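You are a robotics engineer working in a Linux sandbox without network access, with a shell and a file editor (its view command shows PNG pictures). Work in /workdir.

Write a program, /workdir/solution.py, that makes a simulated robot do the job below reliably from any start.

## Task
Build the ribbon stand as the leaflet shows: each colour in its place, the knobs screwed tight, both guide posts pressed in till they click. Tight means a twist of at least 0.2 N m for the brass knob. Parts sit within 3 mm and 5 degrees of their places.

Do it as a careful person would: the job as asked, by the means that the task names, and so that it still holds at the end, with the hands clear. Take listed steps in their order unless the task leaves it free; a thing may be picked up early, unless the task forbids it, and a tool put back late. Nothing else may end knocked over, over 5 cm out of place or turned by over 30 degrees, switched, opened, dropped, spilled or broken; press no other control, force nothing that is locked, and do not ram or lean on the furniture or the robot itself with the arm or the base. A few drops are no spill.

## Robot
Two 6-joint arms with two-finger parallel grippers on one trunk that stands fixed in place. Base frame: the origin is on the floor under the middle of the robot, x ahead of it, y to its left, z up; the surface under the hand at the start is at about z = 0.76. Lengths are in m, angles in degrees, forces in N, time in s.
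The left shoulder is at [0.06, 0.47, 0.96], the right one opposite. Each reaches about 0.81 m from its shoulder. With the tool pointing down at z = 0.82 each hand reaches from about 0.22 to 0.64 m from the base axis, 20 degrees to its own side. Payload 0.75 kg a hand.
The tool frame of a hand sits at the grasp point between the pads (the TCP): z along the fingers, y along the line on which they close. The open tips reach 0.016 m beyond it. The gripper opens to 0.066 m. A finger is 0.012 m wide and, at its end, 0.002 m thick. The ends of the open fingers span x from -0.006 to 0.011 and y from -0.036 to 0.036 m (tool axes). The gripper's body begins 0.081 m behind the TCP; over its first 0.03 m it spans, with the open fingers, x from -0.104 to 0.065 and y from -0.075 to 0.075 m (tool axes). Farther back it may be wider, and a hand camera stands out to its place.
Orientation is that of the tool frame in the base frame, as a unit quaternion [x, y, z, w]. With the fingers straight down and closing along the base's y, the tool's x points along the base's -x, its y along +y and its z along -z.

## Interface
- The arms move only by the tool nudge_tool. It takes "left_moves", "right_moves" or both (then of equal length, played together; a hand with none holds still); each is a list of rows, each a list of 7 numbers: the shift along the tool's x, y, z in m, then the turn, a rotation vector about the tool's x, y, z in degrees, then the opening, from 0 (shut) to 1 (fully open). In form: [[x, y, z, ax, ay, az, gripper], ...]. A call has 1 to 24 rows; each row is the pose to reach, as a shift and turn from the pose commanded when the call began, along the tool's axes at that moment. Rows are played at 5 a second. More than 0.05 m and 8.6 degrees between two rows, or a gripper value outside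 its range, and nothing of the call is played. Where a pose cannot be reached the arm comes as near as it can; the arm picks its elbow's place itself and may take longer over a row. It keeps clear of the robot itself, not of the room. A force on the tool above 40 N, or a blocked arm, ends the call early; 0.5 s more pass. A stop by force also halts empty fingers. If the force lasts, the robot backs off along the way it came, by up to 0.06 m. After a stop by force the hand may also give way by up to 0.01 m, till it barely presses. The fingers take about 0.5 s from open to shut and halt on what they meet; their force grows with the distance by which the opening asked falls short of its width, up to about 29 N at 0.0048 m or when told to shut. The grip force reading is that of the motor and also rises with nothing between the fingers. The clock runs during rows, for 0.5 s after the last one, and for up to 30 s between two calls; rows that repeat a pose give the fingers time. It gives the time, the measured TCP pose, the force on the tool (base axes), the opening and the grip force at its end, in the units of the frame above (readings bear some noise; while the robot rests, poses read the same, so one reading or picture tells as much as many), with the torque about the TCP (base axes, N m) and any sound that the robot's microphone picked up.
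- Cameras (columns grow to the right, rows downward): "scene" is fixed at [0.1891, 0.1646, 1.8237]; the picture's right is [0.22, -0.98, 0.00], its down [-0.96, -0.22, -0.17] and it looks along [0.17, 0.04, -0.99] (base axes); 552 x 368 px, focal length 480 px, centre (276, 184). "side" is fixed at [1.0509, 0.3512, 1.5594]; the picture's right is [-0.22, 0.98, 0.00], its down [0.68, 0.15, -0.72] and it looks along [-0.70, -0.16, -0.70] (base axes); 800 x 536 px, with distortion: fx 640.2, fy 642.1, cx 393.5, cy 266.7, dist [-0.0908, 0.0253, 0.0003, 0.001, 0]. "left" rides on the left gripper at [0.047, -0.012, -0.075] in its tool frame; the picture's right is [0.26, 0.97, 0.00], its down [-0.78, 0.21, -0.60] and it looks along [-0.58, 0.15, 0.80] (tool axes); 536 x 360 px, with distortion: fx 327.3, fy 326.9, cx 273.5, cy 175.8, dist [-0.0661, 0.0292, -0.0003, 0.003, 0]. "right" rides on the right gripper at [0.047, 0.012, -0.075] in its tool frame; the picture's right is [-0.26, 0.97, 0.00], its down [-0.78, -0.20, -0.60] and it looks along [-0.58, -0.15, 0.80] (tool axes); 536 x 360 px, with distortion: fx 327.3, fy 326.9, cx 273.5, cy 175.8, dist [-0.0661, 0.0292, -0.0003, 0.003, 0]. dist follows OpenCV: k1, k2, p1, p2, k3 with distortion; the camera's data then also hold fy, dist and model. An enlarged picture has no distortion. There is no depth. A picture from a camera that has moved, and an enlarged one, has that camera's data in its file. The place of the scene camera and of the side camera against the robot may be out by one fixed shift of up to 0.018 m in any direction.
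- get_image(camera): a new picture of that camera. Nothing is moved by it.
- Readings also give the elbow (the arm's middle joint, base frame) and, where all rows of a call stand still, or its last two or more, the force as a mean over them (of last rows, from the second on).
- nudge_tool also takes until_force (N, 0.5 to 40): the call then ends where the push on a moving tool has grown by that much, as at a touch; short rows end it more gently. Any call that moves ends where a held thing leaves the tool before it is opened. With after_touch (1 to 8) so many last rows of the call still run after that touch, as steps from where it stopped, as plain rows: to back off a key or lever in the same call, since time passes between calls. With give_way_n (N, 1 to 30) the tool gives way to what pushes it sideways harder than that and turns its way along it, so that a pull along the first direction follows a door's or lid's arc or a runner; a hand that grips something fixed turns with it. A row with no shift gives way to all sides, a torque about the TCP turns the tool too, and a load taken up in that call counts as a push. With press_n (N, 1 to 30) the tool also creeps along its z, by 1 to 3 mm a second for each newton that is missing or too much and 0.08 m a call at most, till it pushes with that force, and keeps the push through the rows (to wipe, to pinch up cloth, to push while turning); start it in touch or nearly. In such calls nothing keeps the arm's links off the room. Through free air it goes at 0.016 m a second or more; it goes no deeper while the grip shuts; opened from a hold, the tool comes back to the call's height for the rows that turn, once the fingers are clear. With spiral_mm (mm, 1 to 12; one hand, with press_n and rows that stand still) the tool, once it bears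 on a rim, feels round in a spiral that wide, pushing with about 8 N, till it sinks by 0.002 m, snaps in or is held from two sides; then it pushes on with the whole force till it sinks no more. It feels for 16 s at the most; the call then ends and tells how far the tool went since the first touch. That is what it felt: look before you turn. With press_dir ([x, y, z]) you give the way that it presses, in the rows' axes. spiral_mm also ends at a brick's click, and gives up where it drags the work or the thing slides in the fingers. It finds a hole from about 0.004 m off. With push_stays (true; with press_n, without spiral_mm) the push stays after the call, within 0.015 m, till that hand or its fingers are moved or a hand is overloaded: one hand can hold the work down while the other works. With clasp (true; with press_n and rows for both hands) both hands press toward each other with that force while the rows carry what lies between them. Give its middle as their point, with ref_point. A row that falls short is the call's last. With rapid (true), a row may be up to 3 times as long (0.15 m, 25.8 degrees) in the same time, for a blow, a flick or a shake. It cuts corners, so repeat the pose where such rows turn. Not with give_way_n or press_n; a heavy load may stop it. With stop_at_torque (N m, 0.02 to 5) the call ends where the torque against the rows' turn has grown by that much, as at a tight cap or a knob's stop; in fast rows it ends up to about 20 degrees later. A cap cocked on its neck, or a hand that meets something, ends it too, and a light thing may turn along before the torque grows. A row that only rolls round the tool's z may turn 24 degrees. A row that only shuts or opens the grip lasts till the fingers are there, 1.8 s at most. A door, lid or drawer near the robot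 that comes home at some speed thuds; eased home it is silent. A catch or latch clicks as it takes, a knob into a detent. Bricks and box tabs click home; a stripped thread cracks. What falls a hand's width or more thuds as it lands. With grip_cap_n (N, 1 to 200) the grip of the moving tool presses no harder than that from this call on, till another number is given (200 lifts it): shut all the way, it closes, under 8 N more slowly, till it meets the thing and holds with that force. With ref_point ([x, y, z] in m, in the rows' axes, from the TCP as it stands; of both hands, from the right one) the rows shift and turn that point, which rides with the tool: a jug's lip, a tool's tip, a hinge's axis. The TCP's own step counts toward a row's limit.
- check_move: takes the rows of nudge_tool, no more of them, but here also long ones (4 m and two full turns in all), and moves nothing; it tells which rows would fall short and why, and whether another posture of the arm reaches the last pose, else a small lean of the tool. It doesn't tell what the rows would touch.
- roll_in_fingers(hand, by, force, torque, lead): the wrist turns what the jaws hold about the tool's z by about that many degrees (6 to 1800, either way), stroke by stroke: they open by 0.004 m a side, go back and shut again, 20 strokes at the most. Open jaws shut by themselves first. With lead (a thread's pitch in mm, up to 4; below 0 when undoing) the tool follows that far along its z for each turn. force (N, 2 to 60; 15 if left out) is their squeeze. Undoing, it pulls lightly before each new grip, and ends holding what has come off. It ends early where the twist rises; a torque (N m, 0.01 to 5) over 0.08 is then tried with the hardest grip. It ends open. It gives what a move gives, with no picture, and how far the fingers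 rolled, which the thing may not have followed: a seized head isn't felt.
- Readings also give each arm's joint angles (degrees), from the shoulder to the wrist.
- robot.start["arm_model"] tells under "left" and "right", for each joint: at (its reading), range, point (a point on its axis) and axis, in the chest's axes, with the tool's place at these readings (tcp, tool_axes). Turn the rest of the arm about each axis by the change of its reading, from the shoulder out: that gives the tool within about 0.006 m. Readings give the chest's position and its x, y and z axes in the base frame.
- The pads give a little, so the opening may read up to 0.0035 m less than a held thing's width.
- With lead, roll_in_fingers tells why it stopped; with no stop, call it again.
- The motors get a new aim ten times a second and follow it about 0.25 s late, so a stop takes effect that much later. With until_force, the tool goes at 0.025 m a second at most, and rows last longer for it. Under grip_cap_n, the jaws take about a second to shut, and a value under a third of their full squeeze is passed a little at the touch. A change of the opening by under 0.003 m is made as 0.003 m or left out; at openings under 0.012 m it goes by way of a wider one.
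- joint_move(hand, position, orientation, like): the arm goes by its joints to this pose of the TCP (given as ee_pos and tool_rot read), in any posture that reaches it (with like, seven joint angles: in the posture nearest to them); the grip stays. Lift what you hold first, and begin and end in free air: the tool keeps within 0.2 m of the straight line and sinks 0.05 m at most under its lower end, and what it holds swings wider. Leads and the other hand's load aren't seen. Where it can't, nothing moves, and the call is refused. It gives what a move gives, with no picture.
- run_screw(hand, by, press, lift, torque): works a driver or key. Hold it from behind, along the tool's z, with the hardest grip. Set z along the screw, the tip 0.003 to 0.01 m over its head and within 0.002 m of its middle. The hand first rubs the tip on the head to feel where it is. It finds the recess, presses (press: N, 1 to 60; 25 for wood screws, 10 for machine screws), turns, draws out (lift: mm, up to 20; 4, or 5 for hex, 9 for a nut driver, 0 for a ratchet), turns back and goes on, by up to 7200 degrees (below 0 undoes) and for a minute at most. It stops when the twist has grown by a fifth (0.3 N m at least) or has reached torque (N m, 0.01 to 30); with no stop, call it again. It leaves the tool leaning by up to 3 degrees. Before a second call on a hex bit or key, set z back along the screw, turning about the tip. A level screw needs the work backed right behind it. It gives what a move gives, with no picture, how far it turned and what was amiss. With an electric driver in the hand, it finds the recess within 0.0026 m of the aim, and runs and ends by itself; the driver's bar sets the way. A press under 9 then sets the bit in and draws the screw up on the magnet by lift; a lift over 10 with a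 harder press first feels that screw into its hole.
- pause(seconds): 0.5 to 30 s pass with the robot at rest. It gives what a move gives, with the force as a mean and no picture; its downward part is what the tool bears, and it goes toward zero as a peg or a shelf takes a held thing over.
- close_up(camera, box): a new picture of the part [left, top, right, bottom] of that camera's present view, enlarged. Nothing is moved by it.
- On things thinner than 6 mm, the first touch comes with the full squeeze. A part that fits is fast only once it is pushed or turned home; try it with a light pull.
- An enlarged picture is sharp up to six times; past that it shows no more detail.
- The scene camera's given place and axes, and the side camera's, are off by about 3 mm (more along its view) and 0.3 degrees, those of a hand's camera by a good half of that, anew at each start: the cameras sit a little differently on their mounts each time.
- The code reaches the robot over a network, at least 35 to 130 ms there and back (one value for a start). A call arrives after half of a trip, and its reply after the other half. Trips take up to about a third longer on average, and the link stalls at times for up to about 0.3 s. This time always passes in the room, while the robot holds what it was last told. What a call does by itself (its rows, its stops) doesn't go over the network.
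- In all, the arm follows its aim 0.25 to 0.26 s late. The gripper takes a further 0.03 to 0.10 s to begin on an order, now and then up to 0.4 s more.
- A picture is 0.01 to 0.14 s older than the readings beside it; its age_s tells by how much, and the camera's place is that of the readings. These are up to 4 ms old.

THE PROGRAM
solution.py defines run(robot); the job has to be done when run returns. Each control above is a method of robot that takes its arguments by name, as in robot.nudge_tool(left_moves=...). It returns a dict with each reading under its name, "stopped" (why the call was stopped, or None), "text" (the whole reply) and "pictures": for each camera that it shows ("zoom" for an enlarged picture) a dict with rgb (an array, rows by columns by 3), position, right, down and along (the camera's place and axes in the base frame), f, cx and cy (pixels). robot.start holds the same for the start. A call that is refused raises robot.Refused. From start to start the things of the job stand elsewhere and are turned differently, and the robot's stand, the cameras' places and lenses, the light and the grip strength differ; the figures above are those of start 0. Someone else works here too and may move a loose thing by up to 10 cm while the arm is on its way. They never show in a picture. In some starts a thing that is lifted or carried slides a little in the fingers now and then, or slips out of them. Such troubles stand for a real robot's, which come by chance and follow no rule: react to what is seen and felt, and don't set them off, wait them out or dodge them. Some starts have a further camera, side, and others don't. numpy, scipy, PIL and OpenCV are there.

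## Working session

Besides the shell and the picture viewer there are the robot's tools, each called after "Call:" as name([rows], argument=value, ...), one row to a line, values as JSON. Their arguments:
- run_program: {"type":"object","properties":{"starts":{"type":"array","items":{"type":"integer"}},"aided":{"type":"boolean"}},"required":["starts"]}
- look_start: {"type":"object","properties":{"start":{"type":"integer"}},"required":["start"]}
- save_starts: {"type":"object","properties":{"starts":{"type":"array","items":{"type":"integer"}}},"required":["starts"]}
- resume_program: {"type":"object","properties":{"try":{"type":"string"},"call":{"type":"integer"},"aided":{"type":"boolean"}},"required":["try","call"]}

Start 0 reads:
time_s: 0.0
left_ee_pos: [0.3405, 0.0971, 1.0153]
left_tool_rot: [0.001, 1.0, 0.005, -0.003]
left_contact_force: [-0.5, 0.5, 0.2]
left_ft_torque: [0.0, 0.03, 0.0]
left_width: 0.0659
left_grip_force: 0.0
left_joint angles: [53.1, 22.4, 0.0, 67.6, 0.0, 90.8, 52.9]
left_elbow: [0.162, 0.3349, 1.2148]
right_ee_pos: [0.3085, -0.1739, 1.0841]
right_tool_rot: [0.0, 1.0, -0.005, -0.003]
right_contact_force: [0.1, -0.3, 0.1]
right_ft_torque: [0.03, -0.02, 0.01]
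right_width: 0.0659
right_grip_force: 0.0
right_joint angles: [50.0, 6.0, 0.0, 78.0, -0.1, 96.7, 49.9]
right_elbow: [0.1183, -0.4009, 1.2519]
chest position: [-0.0001, 0.0, 0.9601]
chest axes: [[1.0, -0.0002, 0.0], [0.0002, 1.0, 0.0], [0.0, 0.0, 1.0]]
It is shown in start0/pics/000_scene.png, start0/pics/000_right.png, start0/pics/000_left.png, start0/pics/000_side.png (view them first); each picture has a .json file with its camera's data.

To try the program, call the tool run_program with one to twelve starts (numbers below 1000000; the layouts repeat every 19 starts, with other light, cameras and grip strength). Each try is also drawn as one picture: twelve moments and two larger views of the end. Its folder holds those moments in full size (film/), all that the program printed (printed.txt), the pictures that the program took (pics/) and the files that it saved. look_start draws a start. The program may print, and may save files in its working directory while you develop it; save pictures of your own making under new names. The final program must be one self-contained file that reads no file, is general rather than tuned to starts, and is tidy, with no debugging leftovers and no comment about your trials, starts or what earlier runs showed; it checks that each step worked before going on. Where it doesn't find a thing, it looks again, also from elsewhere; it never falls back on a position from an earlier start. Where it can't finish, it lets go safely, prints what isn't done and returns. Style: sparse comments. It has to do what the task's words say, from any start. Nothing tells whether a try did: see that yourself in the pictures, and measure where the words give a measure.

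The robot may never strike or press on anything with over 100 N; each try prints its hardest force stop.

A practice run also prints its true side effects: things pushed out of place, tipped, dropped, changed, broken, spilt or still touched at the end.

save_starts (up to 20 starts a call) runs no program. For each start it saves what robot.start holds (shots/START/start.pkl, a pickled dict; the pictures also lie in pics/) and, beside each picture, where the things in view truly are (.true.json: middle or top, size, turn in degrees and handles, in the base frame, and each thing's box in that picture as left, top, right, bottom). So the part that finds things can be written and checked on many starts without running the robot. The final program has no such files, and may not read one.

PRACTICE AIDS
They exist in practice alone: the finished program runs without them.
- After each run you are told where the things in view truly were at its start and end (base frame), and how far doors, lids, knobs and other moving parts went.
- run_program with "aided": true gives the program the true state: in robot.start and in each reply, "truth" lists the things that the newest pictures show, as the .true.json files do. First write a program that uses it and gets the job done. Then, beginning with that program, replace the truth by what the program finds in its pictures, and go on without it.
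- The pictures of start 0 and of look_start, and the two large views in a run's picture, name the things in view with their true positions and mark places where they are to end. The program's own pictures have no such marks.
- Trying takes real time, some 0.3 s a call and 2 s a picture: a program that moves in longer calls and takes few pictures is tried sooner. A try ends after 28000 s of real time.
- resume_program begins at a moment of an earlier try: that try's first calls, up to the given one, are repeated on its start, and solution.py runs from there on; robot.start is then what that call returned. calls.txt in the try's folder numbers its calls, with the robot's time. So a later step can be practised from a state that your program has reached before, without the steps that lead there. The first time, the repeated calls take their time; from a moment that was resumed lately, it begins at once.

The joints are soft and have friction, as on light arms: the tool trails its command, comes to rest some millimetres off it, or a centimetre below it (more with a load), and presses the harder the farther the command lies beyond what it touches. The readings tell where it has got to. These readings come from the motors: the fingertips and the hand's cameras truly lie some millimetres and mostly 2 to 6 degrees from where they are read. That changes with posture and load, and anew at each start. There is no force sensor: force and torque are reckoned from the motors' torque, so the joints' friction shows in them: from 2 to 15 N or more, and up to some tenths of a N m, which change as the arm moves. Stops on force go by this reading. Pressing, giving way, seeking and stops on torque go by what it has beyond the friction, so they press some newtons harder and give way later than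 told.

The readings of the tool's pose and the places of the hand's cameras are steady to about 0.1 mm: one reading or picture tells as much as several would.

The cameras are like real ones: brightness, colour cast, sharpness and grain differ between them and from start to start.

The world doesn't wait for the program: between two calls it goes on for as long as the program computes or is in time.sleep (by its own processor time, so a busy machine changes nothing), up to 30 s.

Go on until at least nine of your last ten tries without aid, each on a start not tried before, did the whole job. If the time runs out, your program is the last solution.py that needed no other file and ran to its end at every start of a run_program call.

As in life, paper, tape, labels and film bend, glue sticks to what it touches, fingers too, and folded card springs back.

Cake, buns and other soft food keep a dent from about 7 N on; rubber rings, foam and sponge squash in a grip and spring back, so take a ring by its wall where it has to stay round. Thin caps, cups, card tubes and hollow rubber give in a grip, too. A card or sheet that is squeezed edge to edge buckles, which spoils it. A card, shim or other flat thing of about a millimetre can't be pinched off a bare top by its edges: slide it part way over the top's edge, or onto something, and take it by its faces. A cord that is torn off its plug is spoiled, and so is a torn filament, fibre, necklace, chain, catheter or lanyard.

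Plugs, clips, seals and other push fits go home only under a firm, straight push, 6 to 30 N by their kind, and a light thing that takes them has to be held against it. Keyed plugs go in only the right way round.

```bash
cd /workdir; ls -laR . | head -50; nproc; free -g; python3 -c "import cv2, numpy, scipy; print(cv2.__version__, numpy.__version__, scipy.__version__)"
```

```text
.:
total 16
drwxr-xr-x  4 agent agent 4096 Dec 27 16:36 .
drwxr-xr-x 22 root  root  4096 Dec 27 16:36 ..
drwxr-xr-x  2 agent agent 4096 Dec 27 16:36 pics
drwxr-xr-x  3 agent agent 4096 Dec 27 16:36 start0

./pics:
total 8
drwxr-xr-x 2 agent agent 4096 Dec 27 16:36 .
drwxr-xr-x 4 agent agent 4096 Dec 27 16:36 ..

./start0:
total 12
drwxr-xr-x 3 agent agent 4096 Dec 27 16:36 .
drwxr-xr-x 4 agent agent 4096 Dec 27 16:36 ..
drwxr-xr-x 2 agent agent 4096 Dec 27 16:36 pics

./start0/pics:
total 1552
drwxr-xr-x 2 agent agent   4096 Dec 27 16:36 .
drwxr-xr-x 3 agent agent   4096 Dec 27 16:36 ..
-rw-r--r-- 1 agent agent    275 Jan  1  1970 000_left.json
-rw-r--r-- 1 agent agent 269501 Jan  1  1970 000_left.png
-rw-r--r-- 1 agent agent    279 Jan  1  1970 000_right.json
-rw-r--r-- 1 agent agent 291949 Jan  1  1970 000_right.png
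-rw-r--r-- 1 agent agent    197 Jan  1  1970 000_scene.json
-rw-r--r-- 1 agent agent 341226 Jan  1  1970 000_scene.png
-rw-r--r-- 1 agent agent    275 Jan  1  1970 000_side.json
-rw-r--r-- 1 agent agent 651820 Jan  1  1970 000_side.png
2
               total        used        free      shared  buff/cache   available
Mem:               3           0           3           0           0           3
Swap:              0           0           0
4.12.0 2.3.5 1.16.1
```

View /workdir/start0/pics/000_scene.png

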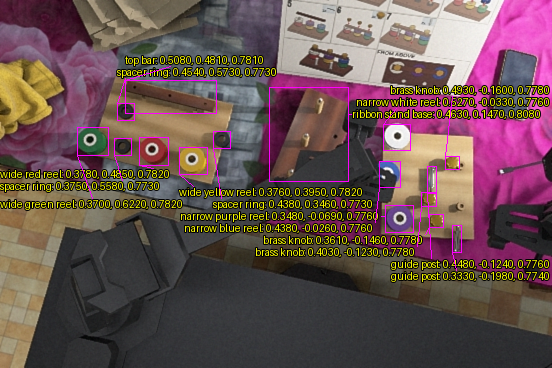

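View /workdir/start0/pics/000_side.png

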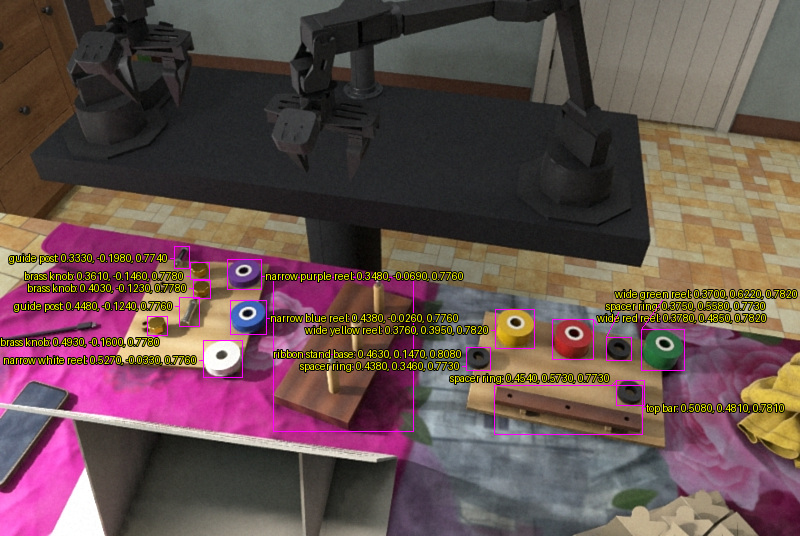

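View /workdir/start0/pics/000_left.png

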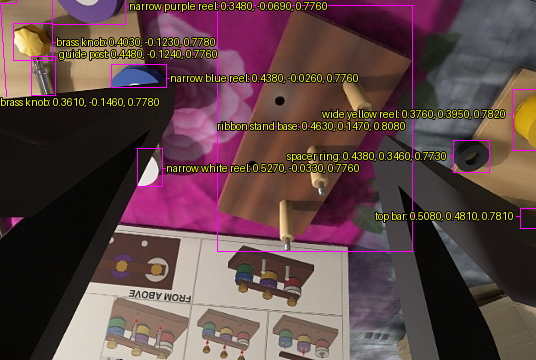

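View /workdir/start0/pics/000_right.png

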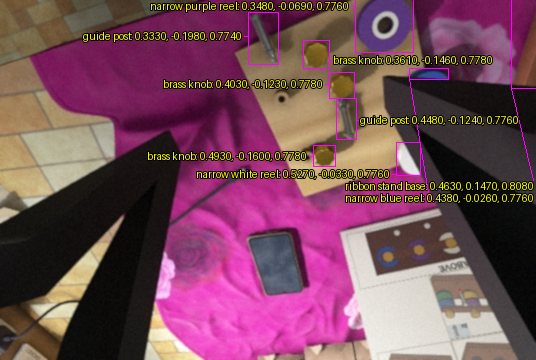

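Call:
save_starts(starts=[0,1,2,3,4,5,6,7,8,9,10,11,12,13,14,15,16,17,18])

```text
shots/0: start.pkl, pics/000_scene.true.json, pics/000_right.true.json, pics/000_left.true.json, pics/000_side.true.json
shots/1: start.pkl, pics/000_scene.true.json, pics/000_right.true.json, pics/000_left.true.json, pics/000_side.true.json
shots/2: start.pkl, pics/000_scene.true.json, pics/000_right.true.json, pics/000_left.true.json, pics/000_side.true.json
shots/3: start.pkl, pics/000_scene.true.json, pics/000_right.true.json, pics/000_left.true.json, pics/000_side.true.json
shots/4: start.pkl, pics/000_scene.true.json, pics/000_right.true.json, pics/000_left.true.json, pics/000_side.true.json
shots/5: start.pkl, pics/000_scene.true.json, pics/000_right.true.json, pics/000_left.true.json, pics/000_side.true.json
shots/6: start.pkl, pics/000_scene.true.json, pics/000_right.true.json, pics/000_left.true.json, pics/000_side.true.json
shots/7: start.pkl, pics/000_scene.true.json, pics/000_right.true.json, pics/000_left.true.json, pics/000_side.true.json
shots/8: start.pkl, pics/000_scene.true.json, pics/000_right.true.json, pics/000_left.true.json, pics/000_side.true.json
shots/9: start.pkl, pics/000_scene.true.json, pics/000_right.true.json, pics/000_left.true.json, pics/000_side.true.json
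shots/10: start.pkl, pics/000_scene.true.json, pics/000_right.true.json, pics/000_left.true.json, pics/000_side.true.json
shots/11: start.pkl, pics/000_scene.true.json, pics/000_right.true.json, pics/000_left.true.json, pics/000_side.true.json
shots/12: start.pkl, pics/000_scene.true.json, pics/000_right.true.json, pics/000_left.true.json, pics/000_side.true.json
shots/13: start.pkl, pics/000_scene.true.json, pics/000_right.true.json, pics/000_left.true.json, pics/000_side.true.json
shots/14: start.pkl, pics/000_scene.true.json, pics/000_right.true.json, pics/000_left.true.json, pics/000_side.true.json
shots/15: start.pkl, pics/000_scene.true.json, pics/000_right.true.json, pics/000_left.true.json, pics/000_side.true.json
shots/16: start.pkl, pics/000_scene.true.json, pics/000_right.true.json, pics/000_left.true.json, pics/000_side.true.json
shots/17: start.pkl, pics/000_scene.true.json, pics/000_right.true.json, pics/000_left.true.json, pics/000_side.true.json
shots/18: start.pkl, pics/000_scene.true.json, pics/000_right.true.json, pics/000_left.true.json, pics/000_side.true.json
```

```bash
cd /workdir; cat start0/pics/*.json; ls -R shots | head -40; pip list 2>/dev/null
```

```text
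{"position": [0.2942, 0.0826, 1.091], "right": [-0.2542, 0.9671, 0.0113], "down": [0.7805, 0.1982, 0.5929], "along": [0.5712, 0.1596, -0.8051], "f": 327.3, "cx": 273.5, "cy": 175.8, "fy": 326.9, "dist": [-0.0661, 0.0292, -0.0003, 0.003, 0], "model": "radial", "age_s": 0.041}{"position": [0.2624, -0.1606, 1.1592], "right": [0.2555, 0.9667, -0.0113], "down": [0.7792, -0.1989, 0.5944], "along": [0.5723, -0.1607, -0.8041], "f": 327.3, "cx": 273.5, "cy": 175.8, "fy": 326.9, "dist": [-0.0661, 0.0292, -0.0003, 0.003, 0], "model": "radial", "age_s": 0.027}{"position": [0.1891, 0.1646, 1.8237], "right": [0.2187, -0.9758, 0.0], "down": [-0.9615, -0.2155, -0.1706], "along": [0.1665, 0.0373, -0.9853], "f": 480.5, "cx": 276.0, "cy": 184.0, "age_s": 0.13}{"position": [1.0509, 0.3512, 1.5594], "right": [-0.2172, 0.9761, 0.0], "down": [0.6799, 0.1513, -0.7175], "along": [-0.7004, -0.1558, -0.6965], "f": 640.2, "cx": 393.5, "cy": 266.7, "fy": 642.1, "dist": [-0.0908, 0.0253, 0.0003, 0.001, 0], "model": "radial", "age_s": 0.114}shots:
0
1
10
11
12
13
14
15
16
17
18
2
3
4
5
6
7
8
9

shots/0:
pics
start.pkl

shots/0/pics:
000_left.json
000_left.png
000_left.true.json
000_right.json
000_right.png
000_right.true.json
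000_scene.json
000_scene.png
000_scene.true.json
000_side.json
000_side.png
000_side.true.json

shots/1:
```

```bash
cd /workdir; cat shots/0/pics/000_scene.true.json; echo; python3 -c "
import pickle
s=pickle.load(open('shots/0/start.pkl','rb'))
for k,v in s.items():
    if k=='pictures':
        for c,p in v.items(): print(c,{a:(b if a!='rgb' else b.shape) for a,b in p.items()})
    else: print(k,v)
"
```

```text
{"time_s": 0.0, "things": [{"name": "ribbon stand base", "centre": [0.463, 0.147, 0.808], "size": [0.25, 0.12, 0.096], "yaw": -10.0, "tilt": 0, "foot_top_z": [0.76, 0.856], "box": [269, 87, 348, 181]}, {"name": "spacer ring", "centre": [0.454, 0.573, 0.773], "size": [0.036, 0.036, 0.011], "yaw": -92.0, "tilt": 0, "foot_top_z": [0.768, 0.779], "box": [117, 103, 134, 120]}, {"name": "wide red reel", "centre": [0.378, 0.485, 0.782], "size": [0.056, 0.056, 0.029], "yaw": -92.0, "tilt": 0, "foot_top_z": [0.768, 0.797], "box": [139, 137, 168, 165]}, {"name": "narrow white reel", "centre": [0.527, -0.033, 0.776], "size": [0.056, 0.056, 0.016], "yaw": 90.0, "tilt": 0, "foot_top_z": [0.768, 0.784], "box": [383, 124, 410, 150]}, {"name": "spacer ring", "centre": [0.375, 0.558, 0.773], "size": [0.036, 0.036, 0.011], "yaw": -1.0, "tilt": 0, "foot_top_z": [0.768, 0.779], "box": [114, 138, 131, 155]}, {"name": "wide yellow reel", "centre": [0.376, 0.395, 0.782], "size": [0.056, 0.056, 0.029], "yaw": -92.0, "tilt": 0, "foot_top_z": [0.768, 0.797], "box": [179, 147, 207, 174]}, {"name": "narrow purple reel", "centre": [0.348, -0.069, 0.776], "size": [0.056, 0.056, 0.016], "yaw": -81.0, "tilt": 0, "foot_top_z": [0.768, 0.784], "box": [385, 205, 413, 232]}, {"name": "spacer ring", "centre": [0.438, 0.346, 0.773], "size": [0.036, 0.036, 0.011], "yaw": 91.0, "tilt": 0, "foot_top_z":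 [0.768, 0.779], "box": [213, 131, 230, 148]}, {"name": "wide green reel", "centre": [0.37, 0.622, 0.782], "size": [0.056, 0.056, 0.029], "yaw": 78.0, "tilt": 0, "foot_top_z": [0.768, 0.797], "box": [77, 127, 108, 155]}, {"name": "narrow blue reel", "centre": [0.438, -0.026, 0.776], "size": [0.056, 0.056, 0.016], "yaw": -14.0, "tilt": 0, "foot_top_z": [0.768, 0.784], "box": [379, 161, 400, 187]}, {"name": "top bar", "centre": [0.508, 0.481, 0.781], "size": [0.204, 0.024, 0.01], "yaw": -92.0, "tilt": 0, "foot_top_z": [0.776, 0.786], "box": [125, 80, 216, 113]}, {"name": "brass knob", "centre": [0.361, -0.146, 0.778], "size": [0.028, 0.028, 0.021], "yaw": -81.0, "tilt": 0, "foot_top_z": [0.768, 0.789], "box": [429, 214, 443, 227]}, {"name": "brass knob", "centre": [0.403, -0.123, 0.778], "size": [0.028, 0.028, 0.021], "yaw": 26.0, "tilt": 0, "foot_top_z": [0.768, 0.789], "box": [421, 192, 436, 206]}, {"name": "brass knob", "centre": [0.493, -0.16, 0.778], "size": [0.028, 0.028, 0.021], "yaw": 132.0, "tilt": 0, "foot_top_z": [0.768, 0.789], "box": [445, 156, 459, 169]}, {"name": "guide post", "centre": [0.448, -0.124, 0.776], "size": [0.016, 0.016, 0.057], "yaw": 0.0, "tilt": 90, "foot_top_z": [0.768, 0.784], "box": [427, 166, 436, 193]}, {"name": "guide post", "centre": [0.333, -0.198, 0.774], "size": [0.016, 0.016, 0.057], "yaw": -171.0, "tilt": 104, "foot_top_z": [0.759, 0.789], "box": [452, 225, 461, 252]}]}
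stopped None
text time_s: 0.0
left_ee_pos: [0.3405, 0.0971, 1.0153]
left_tool_rot: [0.001, 1.0, 0.005, -0.003]
left_contact_force: [-0.5, 0.5, 0.2]
left_ft_torque: [0.0, 0.03, 0.0]
left_width: 0.0659
left_grip_force: 0.0
left_joint angles: [53.1, 22.4, 0.0, 67.6, 0.0, 90.8, 52.9]
left_elbow: [0.162, 0.3349, 1.2148]
right_ee_pos: [0.3085, -0.1739, 1.0841]
right_tool_rot: [0.0, 1.0, -0.005, -0.003]
right_contact_force: [0.1, -0.3, 0.1]
right_ft_torque: [0.03, -0.02, 0.01]
right_width: 0.0659
right_grip_force: 0.0
right_joint angles: [50.0, 6.0, 0.0, 78.0, -0.1, 96.7, 49.9]
right_elbow: [0.1183, -0.4009, 1.2519]
chest position: [-0.0001, 0.0, 0.9601]
chest axes: [[1.0, -0.0002, 0.0], [0.0002, 1.0, 0.0], [0.0, 0.0, 1.0]]
time_s 0.0
left_ee_pos [0.3405, 0.0971, 1.0153]
left_tool_rot [0.001, 1.0, 0.005, -0.003]
left_contact_force [-0.5, 0.5, 0.2]
left_ft_torque [0.0, 0.03, 0.0]
left_width 0.0659
left_grip_force 0.0
left_joint angles [53.1, 22.4, 0.0, 67.6, 0.0, 90.8, 52.9]
left_elbow [0.162, 0.3349, 1.2148]
right_ee_pos [0.3085, -0.1739, 1.0841]
right_tool_rot [0.0, 1.0, -0.005, -0.003]
right_contact_force [0.1, -0.3, 0.1]
right_ft_torque [0.03, -0.02, 0.01]
right_width 0.0659
right_grip_force 0.0
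right_joint angles [50.0, 6.0, 0.0, 78.0, -0.1, 96.7, 49.9]
right_elbow [0.1183, -0.4009, 1.2519]
chest position [-0.0001, 0.0, 0.9601]
chest axes [[1.0, -0.0002, 0.0], [0.0002, 1.0, 0.0], [0.0, 0.0, 1.0]]
scene {'position': array([0.1891, 0.1646, 1.8237]), 'right': array([ 0.2187, -0.9758,  0.    ]), 'down': array([-0.9615, -0.2155, -0.1706]), 'along': array([ 0.1665,  0.0373, -0.9853]), 'f': 480.5, 'cx': 276.0, 'cy': 184.0, 'age_s': 0.13, 'rgb': (368, 552, 3)}
right {'position': array([ 0.2624, -0.1606,  1.1592]), 'right': array([ 0.2555,  0.9667, -0.0113]), 'down': array([ 0.7792, -0.1989,  0.5944]), 'along': array([ 0.5723, -0.1607, -0.8041]), 'f': 327.3, 'cx': 273.5, 'cy': 175.8, 'fy': 326.9, 'dist': array([-0.0661,  0.0292, -0.0003,  0.003 ,  0.    ]), 'model': 'radial', 'age_s': 0.027, 'rgb': (360, 536, 3)}
left {'position': array([0.2942, 0.0826, 1.091 ]), 'right': array([-0.2542,  0.9671,  0.0113]), 'down': array([0.7805, 0.1982, 0.5929]), 'along': array([ 0.5712,  0.1596, -0.8051]), 'f': 327.3, 'cx': 273.5, 'cy': 175.8, 'fy': 326.9, 'dist': array([-0.0661,  0.0292, -0.0003,  0.003 ,  0.    ]), 'model': 'radial', 'age_s': 0.041, 'rgb': (360, 536, 3)}
side {'position': array([1.0509, 0.3512, 1.5594]), 'right': array([-0.2172,  0.9761,  0.    ]), 'down': array([ 0.6799,  0.1513, -0.7175]), 'along': array([-0.7004, -0.1558, -0.6965]), 'f': 640.2, 'cx': 393.5, 'cy': 266.7, 'fy': 642.1, 'dist': array([-0.0908,  0.0253,  0.0003,  0.001 ,  0.    ]), 'model': 'radial', 'age_s': 0.114, 'rgb': (536, 800, 3)}
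arm_model {'left': {'at': [53.06, 22.37, 0.0, 67.58, 0.03, 90.82, 52.94], 'range': [[-175.0, 175.0], [-104.0, 70.0], [0.0, 0.0], [2.0, 178.0], [-175.0, 175.0], [-105.0, 126.0], [-175.0, 175.0]], 'point': [[0.06, 0.47, -0.0481], [0.06, 0.47, 0.0], [0.06, 0.47, 0.0], [0.1617, 0.3347, 0.2547], [0.2819, 0.1749, 0.2549], [0.342, 0.0949, 0.255], [0.3412, 0.096, 0.1503]], 'axis': [[0.0, 0.0, -1.0], [0.7992, 0.601, 0.0], [0.0, 0.0, 0.0], [0.7992, 0.601, 0.0], [-0.601, 0.7992, -0.0008], [0.7992, 0.601, -0.0005], [0.0085, -0.0104, 0.9999]], 'slides': [False, False, False, False, False, False, False], 'tcp': [0.3404, 0.097, 0.0553], 'tool_axes': [[-1.0, 0.0012, 0.0077], [0.0013, 0.9999, 0.0104], [-0.0077, 0.0104, -0.9999]]}, 'right': {'at': [50.0, 5.97, 0.0, 78.01, -0.05, 96.69, 49.89], 'range': [[-175.0, 175.0], [-104.0, 70.0], [0.0, 0.0], [2.0, 178.0], [-175.0, 175.0], [-105.0, 126.0], [-175.0, 175.0]], 'point': [[0.06, -0.47, -0.048], [0.06, -0.47, 0.0], [0.06, -0.47, 0.0], [0.1181, -0.4007, 0.2922], [0.246, -0.2484, 0.3132], [0.3099, -0.1722, 0.3237], [0.3092, -0.1732, 0.2189]], 'axis': [[0.0, 0.0, 1.0], [-0.7661, 0.6428, 0.0], [0.0, 0.0, 0.0], [-0.7661, 0.6428, 0.0], [0.6392, 0.7618, 0.1049], [-0.766, 0.6428, -0.001], [-0.0068, -0.0095, -0.9999]], 'slides': [False, False, False, False, False, False, False], 'tcp': [0.3086, -0.1741, 0.1239], 'tool_axes': [[-1.0, -0.001, 0.006], [-0.0011, 1.0, -0.0095], [-0.006, -0.0095, -0.9999]]}}
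```

```bash
cd /workdir; mkdir -p work; python3 -c "
import cv2, numpy as np
ims=[cv2.imread(f'shots/{i}/pics/000_scene.png') for i in range(19)]
print([im.shape for im in ims])
import os
print([os.path.exists(f'shots/{i}/pics/000_side.png') for i in range(19)])
for k in range(0,19,9):
    sub=[cv2.resize(im,(552,368)) for im in ims[k:k+9]]
    while len(sub)<9: sub.append(np.zeros((368,552,3),np.uint8))
    cv2.imwrite(f'work/m{k}.png',np.vstack([np.hstack(sub[r*3:r*3+3]) for r in range(3)]))
"
```

```text
[(368, 552, 3), (368, 552, 3), (368, 552, 3), (368, 552, 3), (368, 552, 3), (368, 552, 3), (368, 552, 3), (368, 552, 3), (368, 552, 3), (368, 552, 3), (368, 552, 3), (368, 552, 3), (368, 552, 3), (368, 552, 3), (368, 552, 3), (368, 552, 3), (368, 552, 3), (368, 552, 3), (368, 552, 3)]
[True, True, True, True, True, True, True, True, True, True, True, True, True, True, True, True, True, True, True]
```

View /workdir/work/m0.png

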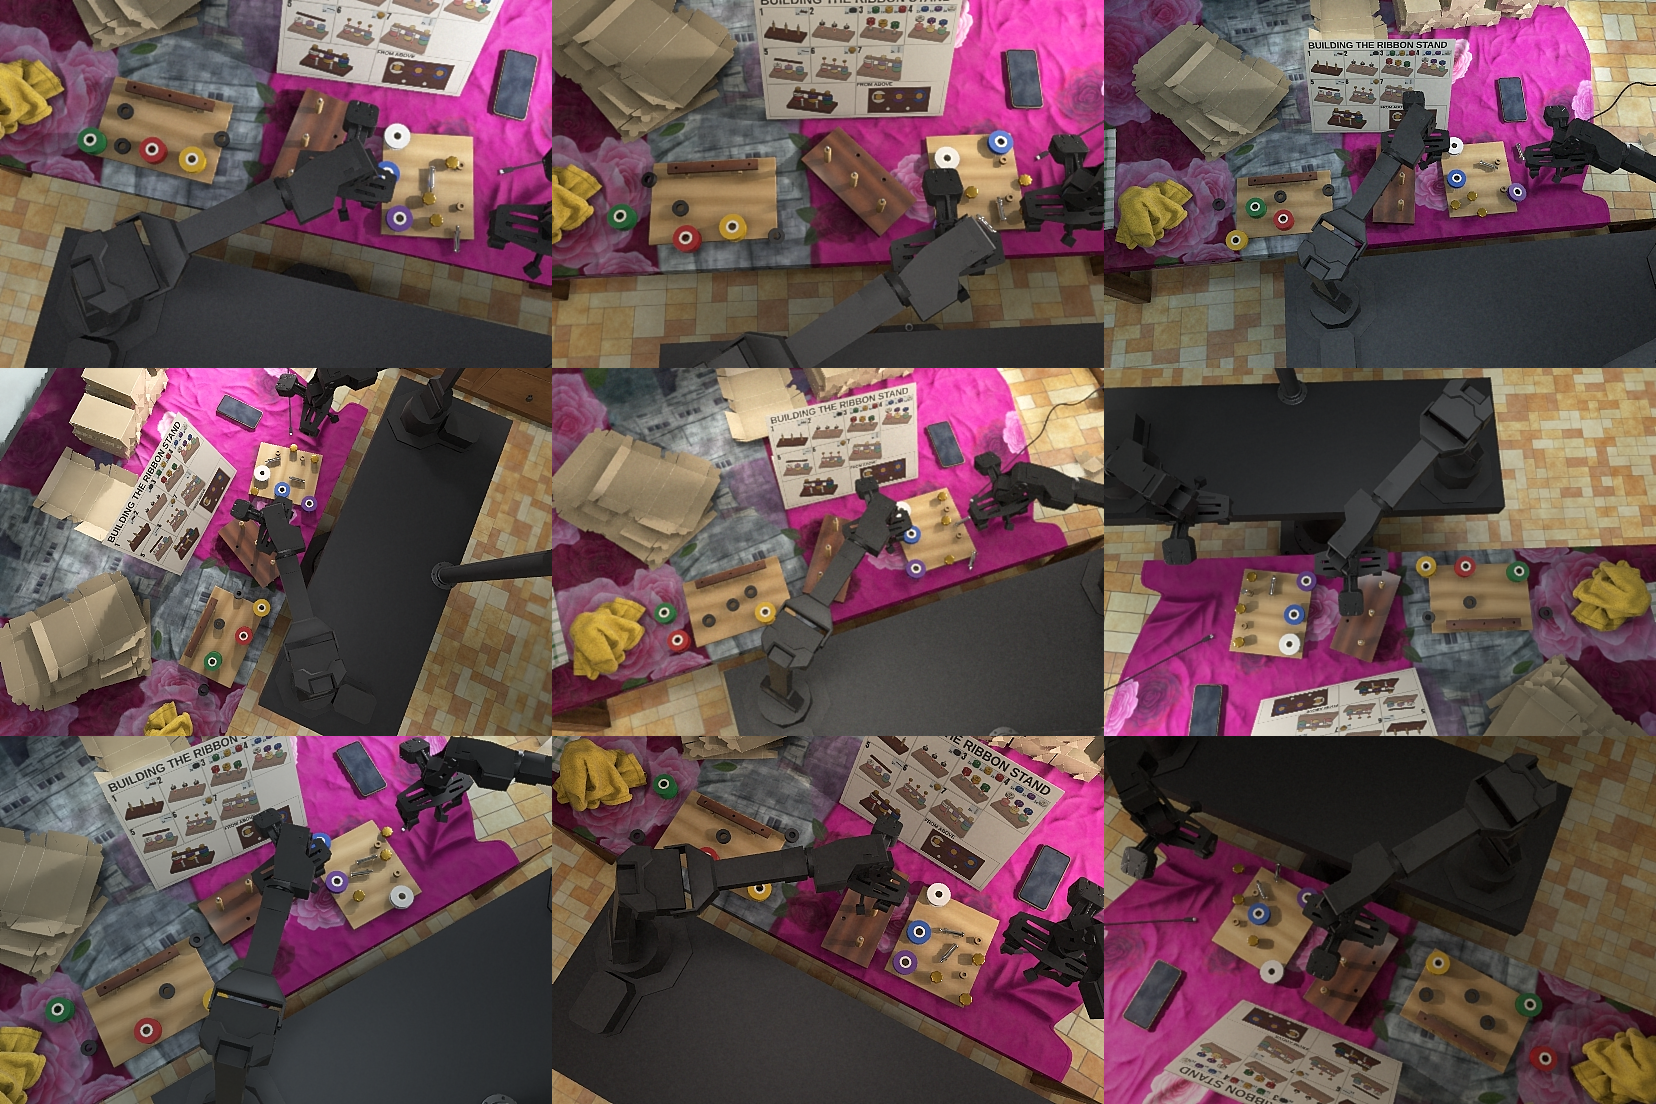

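View /workdir/work/m9.png

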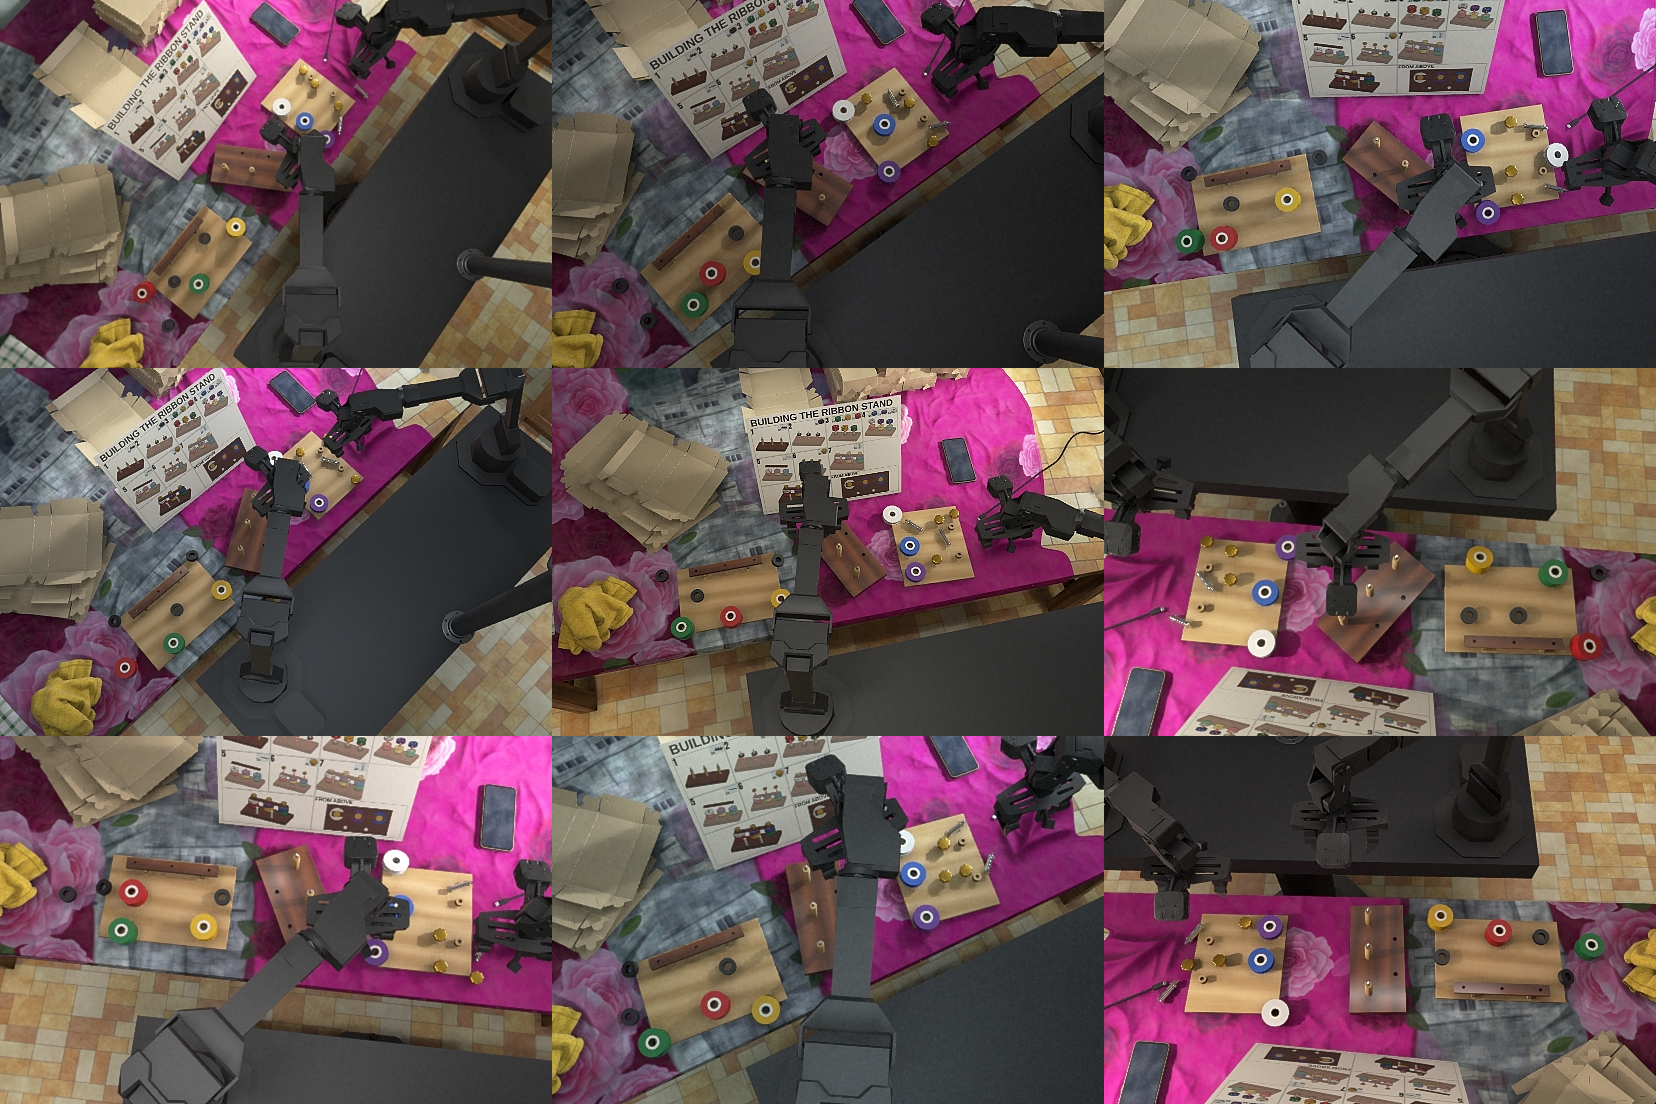

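```bash
cd /workdir; python3 -c "
import json
for i in range(19):
    T={}
    d=json.load(open(f'shots/{i}/pics/000_scene.true.json'))['things']
    print('---',i,len(d))
    for t in d:
        if t['name'] in('ribbon stand base','guide post','top bar') or t['tilt']!=0: print('  ',t['name'],t['centre'],t['yaw'],t['tilt'],t['foot_top_z'])
"
cat > solution.py <<'E'
import numpy as np, cv2
def run(robot):
    r = robot.get_image(camera="scene")
    print(r['text'])
    r = robot.close_up(camera="scene", box=[190, 25, 360, 138])
    print(r['text'])
    print({k:(v if k!='rgb' else v.shape) for k,v in r['pictures']['zoom'].items()})
    r = robot.close_up(camera="scene", box=[190, 25, 280, 85])
    r = robot.close_up(camera="scene", box=[270, 25, 360, 85])
    r = robot.close_up(camera="scene", box=[190, 75, 280, 135])
    r = robot.close_up(camera="scene", box=[270, 75, 360, 135])
E
```

```text
--- 0 16
   ribbon stand base [0.463, 0.147, 0.808] -10.0 0 [0.76, 0.856]
   top bar [0.508, 0.481, 0.781] -92.0 0 [0.776, 0.786]
   guide post [0.448, -0.124, 0.776] 0.0 90 [0.768, 0.784]
   guide post [0.333, -0.198, 0.774] -171.0 104 [0.759, 0.789]
--- 1 16
   ribbon stand base [0.512, 0.196, 0.808] 42.0 0 [0.76, 0.856]
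   spacer ring [0.535, 0.669, 0.772] -13.0 22 [0.758, 0.785]
   spacer ring [0.392, 0.383, 0.772] 40.0 22 [0.759, 0.785]
   top bar [0.557, 0.524, 0.781] -89.0 0 [0.776, 0.786]
   guide post [0.397, -0.077, 0.775] -147.0 94 [0.765, 0.785]
   guide post [0.43, -0.115, 0.776] -177.0 90 [0.768, 0.784]
--- 2 16
   ribbon stand base [0.405, 0.278, 0.808] 172.0 0 [0.76, 0.856]
   wide yellow reel [0.271, 0.741, 0.781] -125.0 14 [0.758, 0.804]
   narrow purple reel [0.341, -0.076, 0.775] -144.0 15 [0.757, 0.792]
   top bar [0.448, 0.608, 0.781] -90.0 0 [0.776, 0.786]
   guide post [0.435, -0.01, 0.776] 66.0 90 [0.768, 0.784]
   guide post [0.473, -0.117, 0.768] 97.0 90 [0.757, 0.779]
--- 3 16
   ribbon stand base [0.397, 0.167, 0.808] 153.0 0 [0.76, 0.856]
   spacer ring [0.379, 0.326, 0.771] 68.0 20 [0.758, 0.784]
   top bar [0.444, 0.475, 0.781] -90.0 0 [0.776, 0.786]
   guide post [0.362, -0.122, 0.776] -172.0 90 [0.768, 0.784]
   guide post [0.47, -0.153, 0.776] -140.0 90 [0.768, 0.784]
--- 4 16
   ribbon stand base [0.404, 0.23, 0.808] -33.0 0 [0.76, 0.856]
   top bar [0.444, 0.525, 0.781] -90.0 0 [0.776, 0.786]
   guide post [0.392, -0.163, 0.775] -21.0 95 [0.763, 0.786]
   guide post [0.27, -0.145, 0.771] -106.0 79 [0.755, 0.787]
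--- 5 16
   ribbon stand base [0.451, 0.203, 0.808] -21.0 0 [0.76, 0.856]
   wide yellow reel [0.332, 0.378, 0.781] 36.0 15 [0.757, 0.805]
   spacer ring [0.472, 0.376, 0.771] -115.0 20 [0.758, 0.784]
   top bar [0.494, 0.525, 0.781] -90.0 0 [0.776, 0.786]
   guide post [0.389, -0.122, 0.797] -98.0 0 [0.769, 0.826]
   guide post [0.368, -0.058, 0.776] -8.0 90 [0.768, 0.784]
--- 6 16
   ribbon stand base [0.474, 0.204, 0.808] -86.0 0 [0.76, 0.856]
   spacer ring [0.446, 0.375, 0.77] 59.0 18 [0.758, 0.783]
   narrow blue reel [0.52, -0.013, 0.775] -134.0 15 [0.757, 0.793]
   top bar [0.444, 0.525, 0.781] -90.0 0 [0.776, 0.786]
   guide post [0.398, -0.062, 0.776] 71.0 90 [0.768, 0.784]
   guide post [0.424, -0.093, 0.776] 80.0 90 [0.768, 0.784]
--- 7 16
   ribbon stand base [0.379, 0.075, 0.808] -178.0 0 [0.76, 0.856]
   wide yellow reel [0.308, 0.326, 0.781] 75.0 14 [0.758, 0.803]
   spacer ring [0.47, 0.326, 0.77] 84.0 18 [0.758, 0.783]
   top bar [0.444, 0.475, 0.781] -90.0 0 [0.776, 0.786]
   guide post [0.375, -0.143, 0.776] -16.0 90 [0.768, 0.784]
   guide post [0.426, -0.129, 0.776] -75.0 90 [0.768, 0.784]
--- 8 16
   ribbon stand base [0.412, 0.252, 0.808] 170.0 0 [0.76, 0.856]
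   top bar [0.465, 0.546, 0.781] -96.0 0 [0.776, 0.786]
   guide post [0.258, -0.03, 0.773] -158.0 102 [0.76, 0.787]
   guide post [0.316, -0.047, 0.776] 49.0 90 [0.768, 0.784]
--- 9 16
   ribbon stand base [0.464, 0.152, 0.808] 30.0 0 [0.76, 0.856]
   wide red reel [0.488, 0.64, 0.779] -44.0 9 [0.758, 0.799]
   wide yellow reel [0.392, 0.331, 0.782] -44.0 17 [0.756, 0.807]
   narrow purple reel [0.342, -0.057, 0.775] -109.0 16 [0.758, 0.792]
   top bar [0.494, 0.475, 0.781] -90.0 0 [0.776, 0.786]
   guide post [0.342, -0.26, 0.768] 79.0 90 [0.759, 0.777]
   guide post [0.331, -0.124, 0.771] -152.0 79 [0.756, 0.786]
--- 10 16
   ribbon stand base [0.41, 0.215, 0.808] 22.0 0 [0.76, 0.856]
   top bar [0.445, 0.506, 0.781] -82.0 0 [0.776, 0.786]
   guide post [0.446, -0.108, 0.776] 170.0 90 [0.768, 0.784]
   guide post [0.316, -0.16, 0.775] -107.0 87 [0.765, 0.784]
--- 11 16
   ribbon stand base [0.401, 0.195, 0.808] -138.0 0 [0.76, 0.856]
   narrow white reel [0.387, -0.178, 0.774] -61.0 14 [0.758, 0.791]
   spacer ring [0.475, 0.688, 0.771] 85.0 18 [0.758, 0.783]
   narrow purple reel [0.279, 0.005, 0.775] -22.0 15 [0.758, 0.792]
   wide green reel [0.317, 0.699, 0.779] -14.0 10 [0.759, 0.8]
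   top bar [0.453, 0.547, 0.781] -87.0 0 [0.776, 0.786]
   guide post [0.461, -0.142, 0.776] 75.0 90 [0.768, 0.784]
   guide post [0.31, -0.163, 0.774] -111.0 87 [0.765, 0.784]
--- 12 16
   ribbon stand base [0.392, 0.195, 0.808] -57.0 0 [0.76, 0.856]
   narrow white reel [0.52, -0.01, 0.775] 124.0 15 [0.757, 0.793]
   spacer ring [0.467, 0.663, 0.771] -22.0 18 [0.759, 0.782]
   spacer ring [0.461, 0.379, 0.771] -24.0 21 [0.758, 0.785]
   top bar [0.443, 0.519, 0.781] -91.0 0 [0.776, 0.786]
   guide post [0.423, -0.056, 0.776] -12.0 90 [0.768, 0.784]
   guide post [0.395, -0.134, 0.776] 29.0 90 [0.768, 0.784]
--- 13 16
   ribbon stand base [0.472, 0.291, 0.808] 25.0 0 [0.76, 0.856]
   spacer ring [0.486, 0.478, 0.771] 14.0 21 [0.758, 0.784]
   top bar [0.494, 0.625, 0.781] -90.0 0 [0.776, 0.786]
   guide post [0.46, -0.005, 0.776] -168.0 90 [0.768, 0.784]
   guide post [0.515, 0.071, 0.776] -136.0 90 [0.768, 0.784]
--- 14 16
   ribbon stand base [0.394, 0.234, 0.808] 143.0 0 [0.76, 0.856]
   wide red reel [0.455, 0.675, 0.781] 5.0 14 [0.76, 0.802]
   wide yellow reel [0.287, 0.45, 0.781] 55.0 14 [0.757, 0.805]
   top bar [0.46, 0.526, 0.781] -87.0 0 [0.776, 0.786]
   guide post [0.387, -0.139, 0.776] -134.0 90 [0.768, 0.784]
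   guide post [0.475, -0.18, 0.772] -104.0 77 [0.757, 0.786]
--- 15 16
   ribbon stand base [0.453, 0.306, 0.808] -154.0 0 [0.76, 0.856]
   spacer ring [0.446, 0.742, 0.772] 32.0 21 [0.757, 0.786]
   narrow white reel [0.572, 0.104, 0.775] 124.0 14 [0.757, 0.792]
   narrow purple reel [0.363, 0.137, 0.775] -22.0 14 [0.758, 0.791]
   top bar [0.505, 0.596, 0.781] -90.0 0 [0.776, 0.786]
   guide post [0.396, -0.09, 0.768] 74.0 90 [0.757, 0.779]
   guide post [0.532, -0.04, 0.776] -156.0 90 [0.767, 0.785]
--- 16 16
   ribbon stand base [0.407, 0.338, 0.808] -14.0 0 [0.76, 0.856]
   spacer ring [0.469, 0.755, 0.771] 123.0 21 [0.757, 0.785]
   wide yellow reel [0.269, 0.528, 0.781] -1.0 15 [0.76, 0.803]
   top bar [0.449, 0.609, 0.781] -94.0 0 [0.776, 0.786]
   guide post [0.462, -0.025, 0.776] 114.0 90 [0.768, 0.784]
   guide post [0.356, -0.053, 0.771] -116.0 79 [0.755, 0.787]
--- 17 16
   ribbon stand base [0.386, 0.239, 0.808] -178.0 0 [0.76, 0.856]
   narrow white reel [0.515, 0.026, 0.775] -67.0 15 [0.758, 0.791]
   spacer ring [0.421, 0.653, 0.772] -128.0 23 [0.757, 0.787]
   top bar [0.454, 0.508, 0.781] -91.0 0 [0.776, 0.786]
   guide post [0.47, -0.213, 0.768] 59.0 90 [0.758, 0.778]
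   guide post [0.338, -0.18, 0.771] -53.0 79 [0.757, 0.785]
--- 18 16
   ribbon stand base [0.418, 0.205, 0.808] 162.0 0 [0.76, 0.856]
   narrow white reel [0.498, 0.033, 0.775] -107.0 16 [0.758, 0.793]
   top bar [0.452, 0.517, 0.781] -92.0 0 [0.776, 0.786]
   guide post [0.475, -0.176, 0.773] -147.0 101 [0.76, 0.786]
   guide post [0.377, -0.192, 0.768] 124.0 90 [0.757, 0.779]
```

Call:
run_program(starts=[14])

```text
start 14: the program ran to its end; ended at 0 s after 6 calls; force stops 0; side effects: none; picture: runs/002_start14/film.png
truly, at the start (base frame, m): ribbon stand base middle [0.394, 0.234, 0.808], turned 143.0 degrees; spacer ring middle [0.4, 0.538, 0.773], turned -101.0 degrees; wide red reel middle [0.455, 0.675, 0.781], turned 5.0 degrees; narrow white reel middle [0.508, 0.004, 0.776], turned 96.0 degrees; spacer ring middle [0.288, 0.715, 0.765], turned -86.0 degrees; wide yellow reel middle [0.287, 0.45, 0.781], turned 55.0 degrees; narrow purple reel middle [0.294, 0.028, 0.776], turned -112.0 degrees; spacer ring middle [0.41, 0.433, 0.773], turned -87.0 degrees; wide green reel middle [0.303, 0.61, 0.782], turned -20.0 degrees; narrow blue reel middle [0.4, -0.006, 0.776], turned -90.0 degrees; top bar middle [0.46, 0.526, 0.781], turned -87.0 degrees; brass knob middle [0.298, -0.152, 0.778], turned 22.0 degrees; brass knob middle [0.379, -0.085, 0.778], turned 73.0 degrees; brass knob middle [0.315, -0.094, 0.778], turned 85.0 degrees; guide post middle [0.387, -0.139, 0.776], turned -134.0 degrees; guide post middle [0.475, -0.18, 0.772], turned -104.0 degrees
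truly, at the end (base frame, m): ribbon stand base middle [0.394, 0.234, 0.808], turned 143.0 degrees; spacer ring middle [0.4, 0.538, 0.773], turned -101.0 degrees; wide red reel middle [0.455, 0.675, 0.781], turned 5.0 degrees; narrow white reel middle [0.508, 0.004, 0.776], turned 96.0 degrees; spacer ring middle [0.288, 0.715, 0.765], turned -86.0 degrees; wide yellow reel middle [0.287, 0.45, 0.781], turned 55.0 degrees; narrow purple reel middle [0.294, 0.028, 0.776], turned -112.0 degrees; spacer ring middle [0.41, 0.433, 0.773], turned -87.0 degrees; wide green reel middle [0.303, 0.61, 0.782], turned -20.0 degrees; narrow blue reel middle [0.4, -0.006, 0.776], turned -90.0 degrees; top bar middle [0.46, 0.526, 0.781], turned -87.0 degrees; brass knob middle [0.298, -0.152, 0.778], turned 22.0 degrees; brass knob middle [0.379, -0.085, 0.778], turned 73.0 degrees; brass knob middle [0.315, -0.094, 0.778], turned 85.0 degrees; guide post middle [0.387, -0.139, 0.776], turned -134.0 degrees; guide post middle [0.475, -0.18, 0.772], turned -104.0 degrees
taken
3.25 times; it has an f, cx and cy of its own
{'position': array([0.6347, 0.2725, 1.8519]), 'right': array([-0.0902,  0.9959,  0.    ]), 'down': array([ 0.9474,  0.0858, -0.3083]), 'along': array([-0.307 , -0.0278, -0.9513]), 'f': 1641.5, 'cx': 279.2, 'cy': 516.8, 'age_s': 0.037, 'rgb': (368, 552, 3)}
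```

```bash
cd /workdir; ls -R runs/002_start14 | head -40; cat runs/002_start14/calls.txt
```

```text
runs/002_start14:
calls.txt
film
film.png
pics
printed.txt
solution.py

runs/002_start14/film:
00_0s.png
01_0s.png
02_0s.png
03_0s.png
04_0s.png
05_0s.png
06_0s.png
07_0s.png
08_0s.png
09_0s.png
10_0s.png
11_0s.png

runs/002_start14/pics:
000_left.json
000_left.png
000_right.json
000_right.png
000_scene.json
000_scene.png
000_side.json
000_side.png
001_scene.json
001_scene.png
002_zoom.json
002_zoom.png
003_zoom.json
003_zoom.png
004_zoom.json
004_zoom.png
005_zoom.json
1 0.1 s get_image
2 0.1 s close_up
3 0.2 s close_up
4 0.3 s close_up
5 0.3 s close_up
6 0.4 s close_up
```

View /workdir/runs/002_start14/film.png

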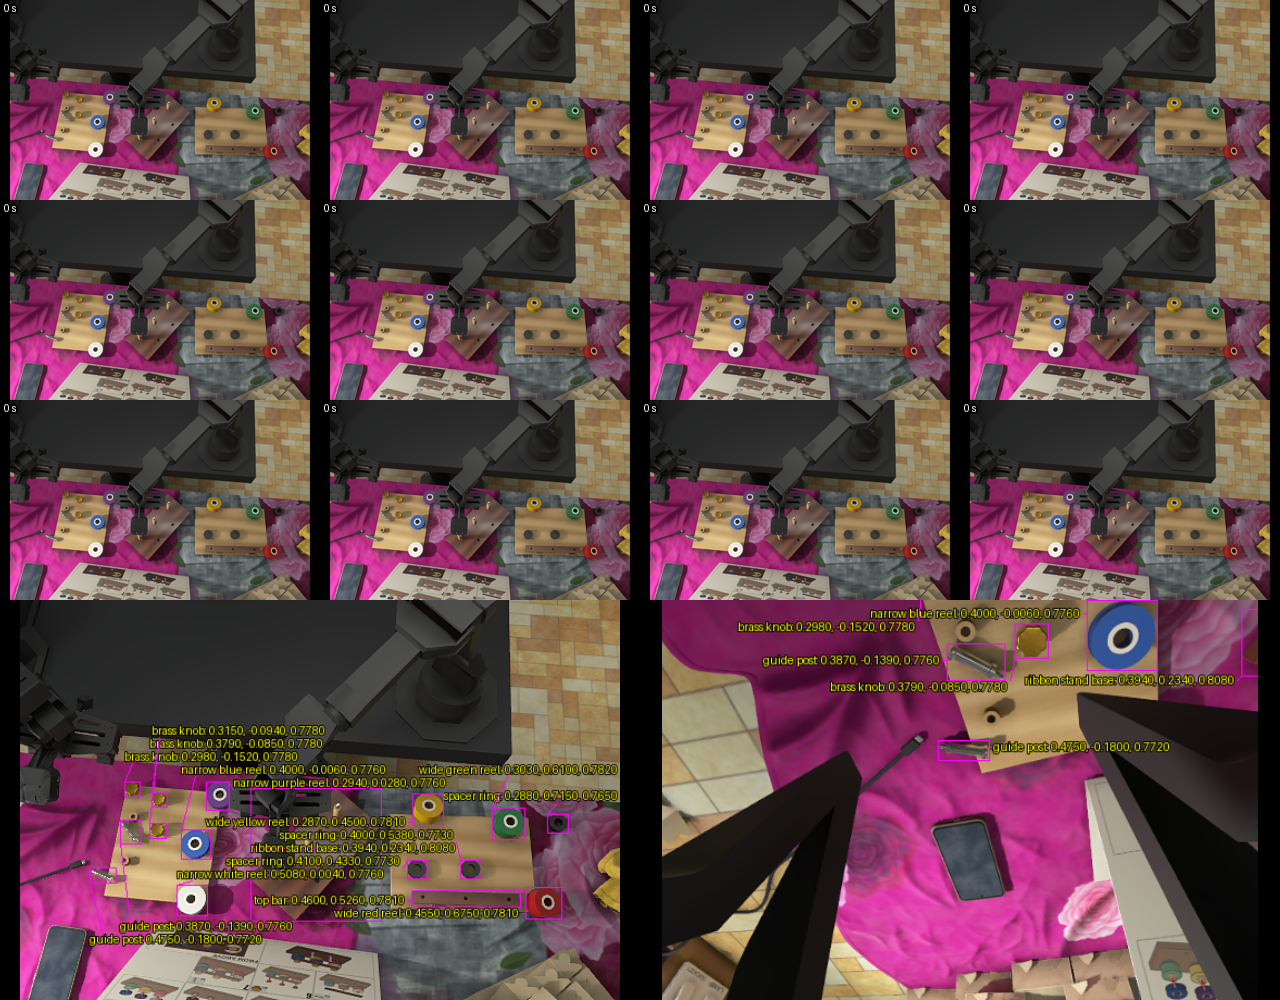

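```bash
cd /workdir; cat > solution.py <<'E'
import numpy as np, cv2
def run(robot):
    r = robot.joint_move(hand="left", position=[0.3,0.55,1.05], orientation=[0,1,0,0])
    print(r['text'])
    r = robot.get_image(camera="scene")
    r = robot.close_up(camera="scene", box=[180, 22, 366, 146])
    for b in ([190, 30, 280, 90],[266, 24, 356, 84],[195, 85, 285, 145],[266, 80, 356, 140]):
        r = robot.close_up(camera="scene", box=b)
    r = robot.close_up(camera="scene", box=[255, 140, 375, 230])
    r = robot.close_up(camera="scene", box=[325, 132, 445, 222])
    r = robot.close_up(camera="scene", box=[100, 175, 250, 275])
    r = robot.close_up(camera="scene", box=[330, 135, 420, 195])
E
```

```text
(no output)
```

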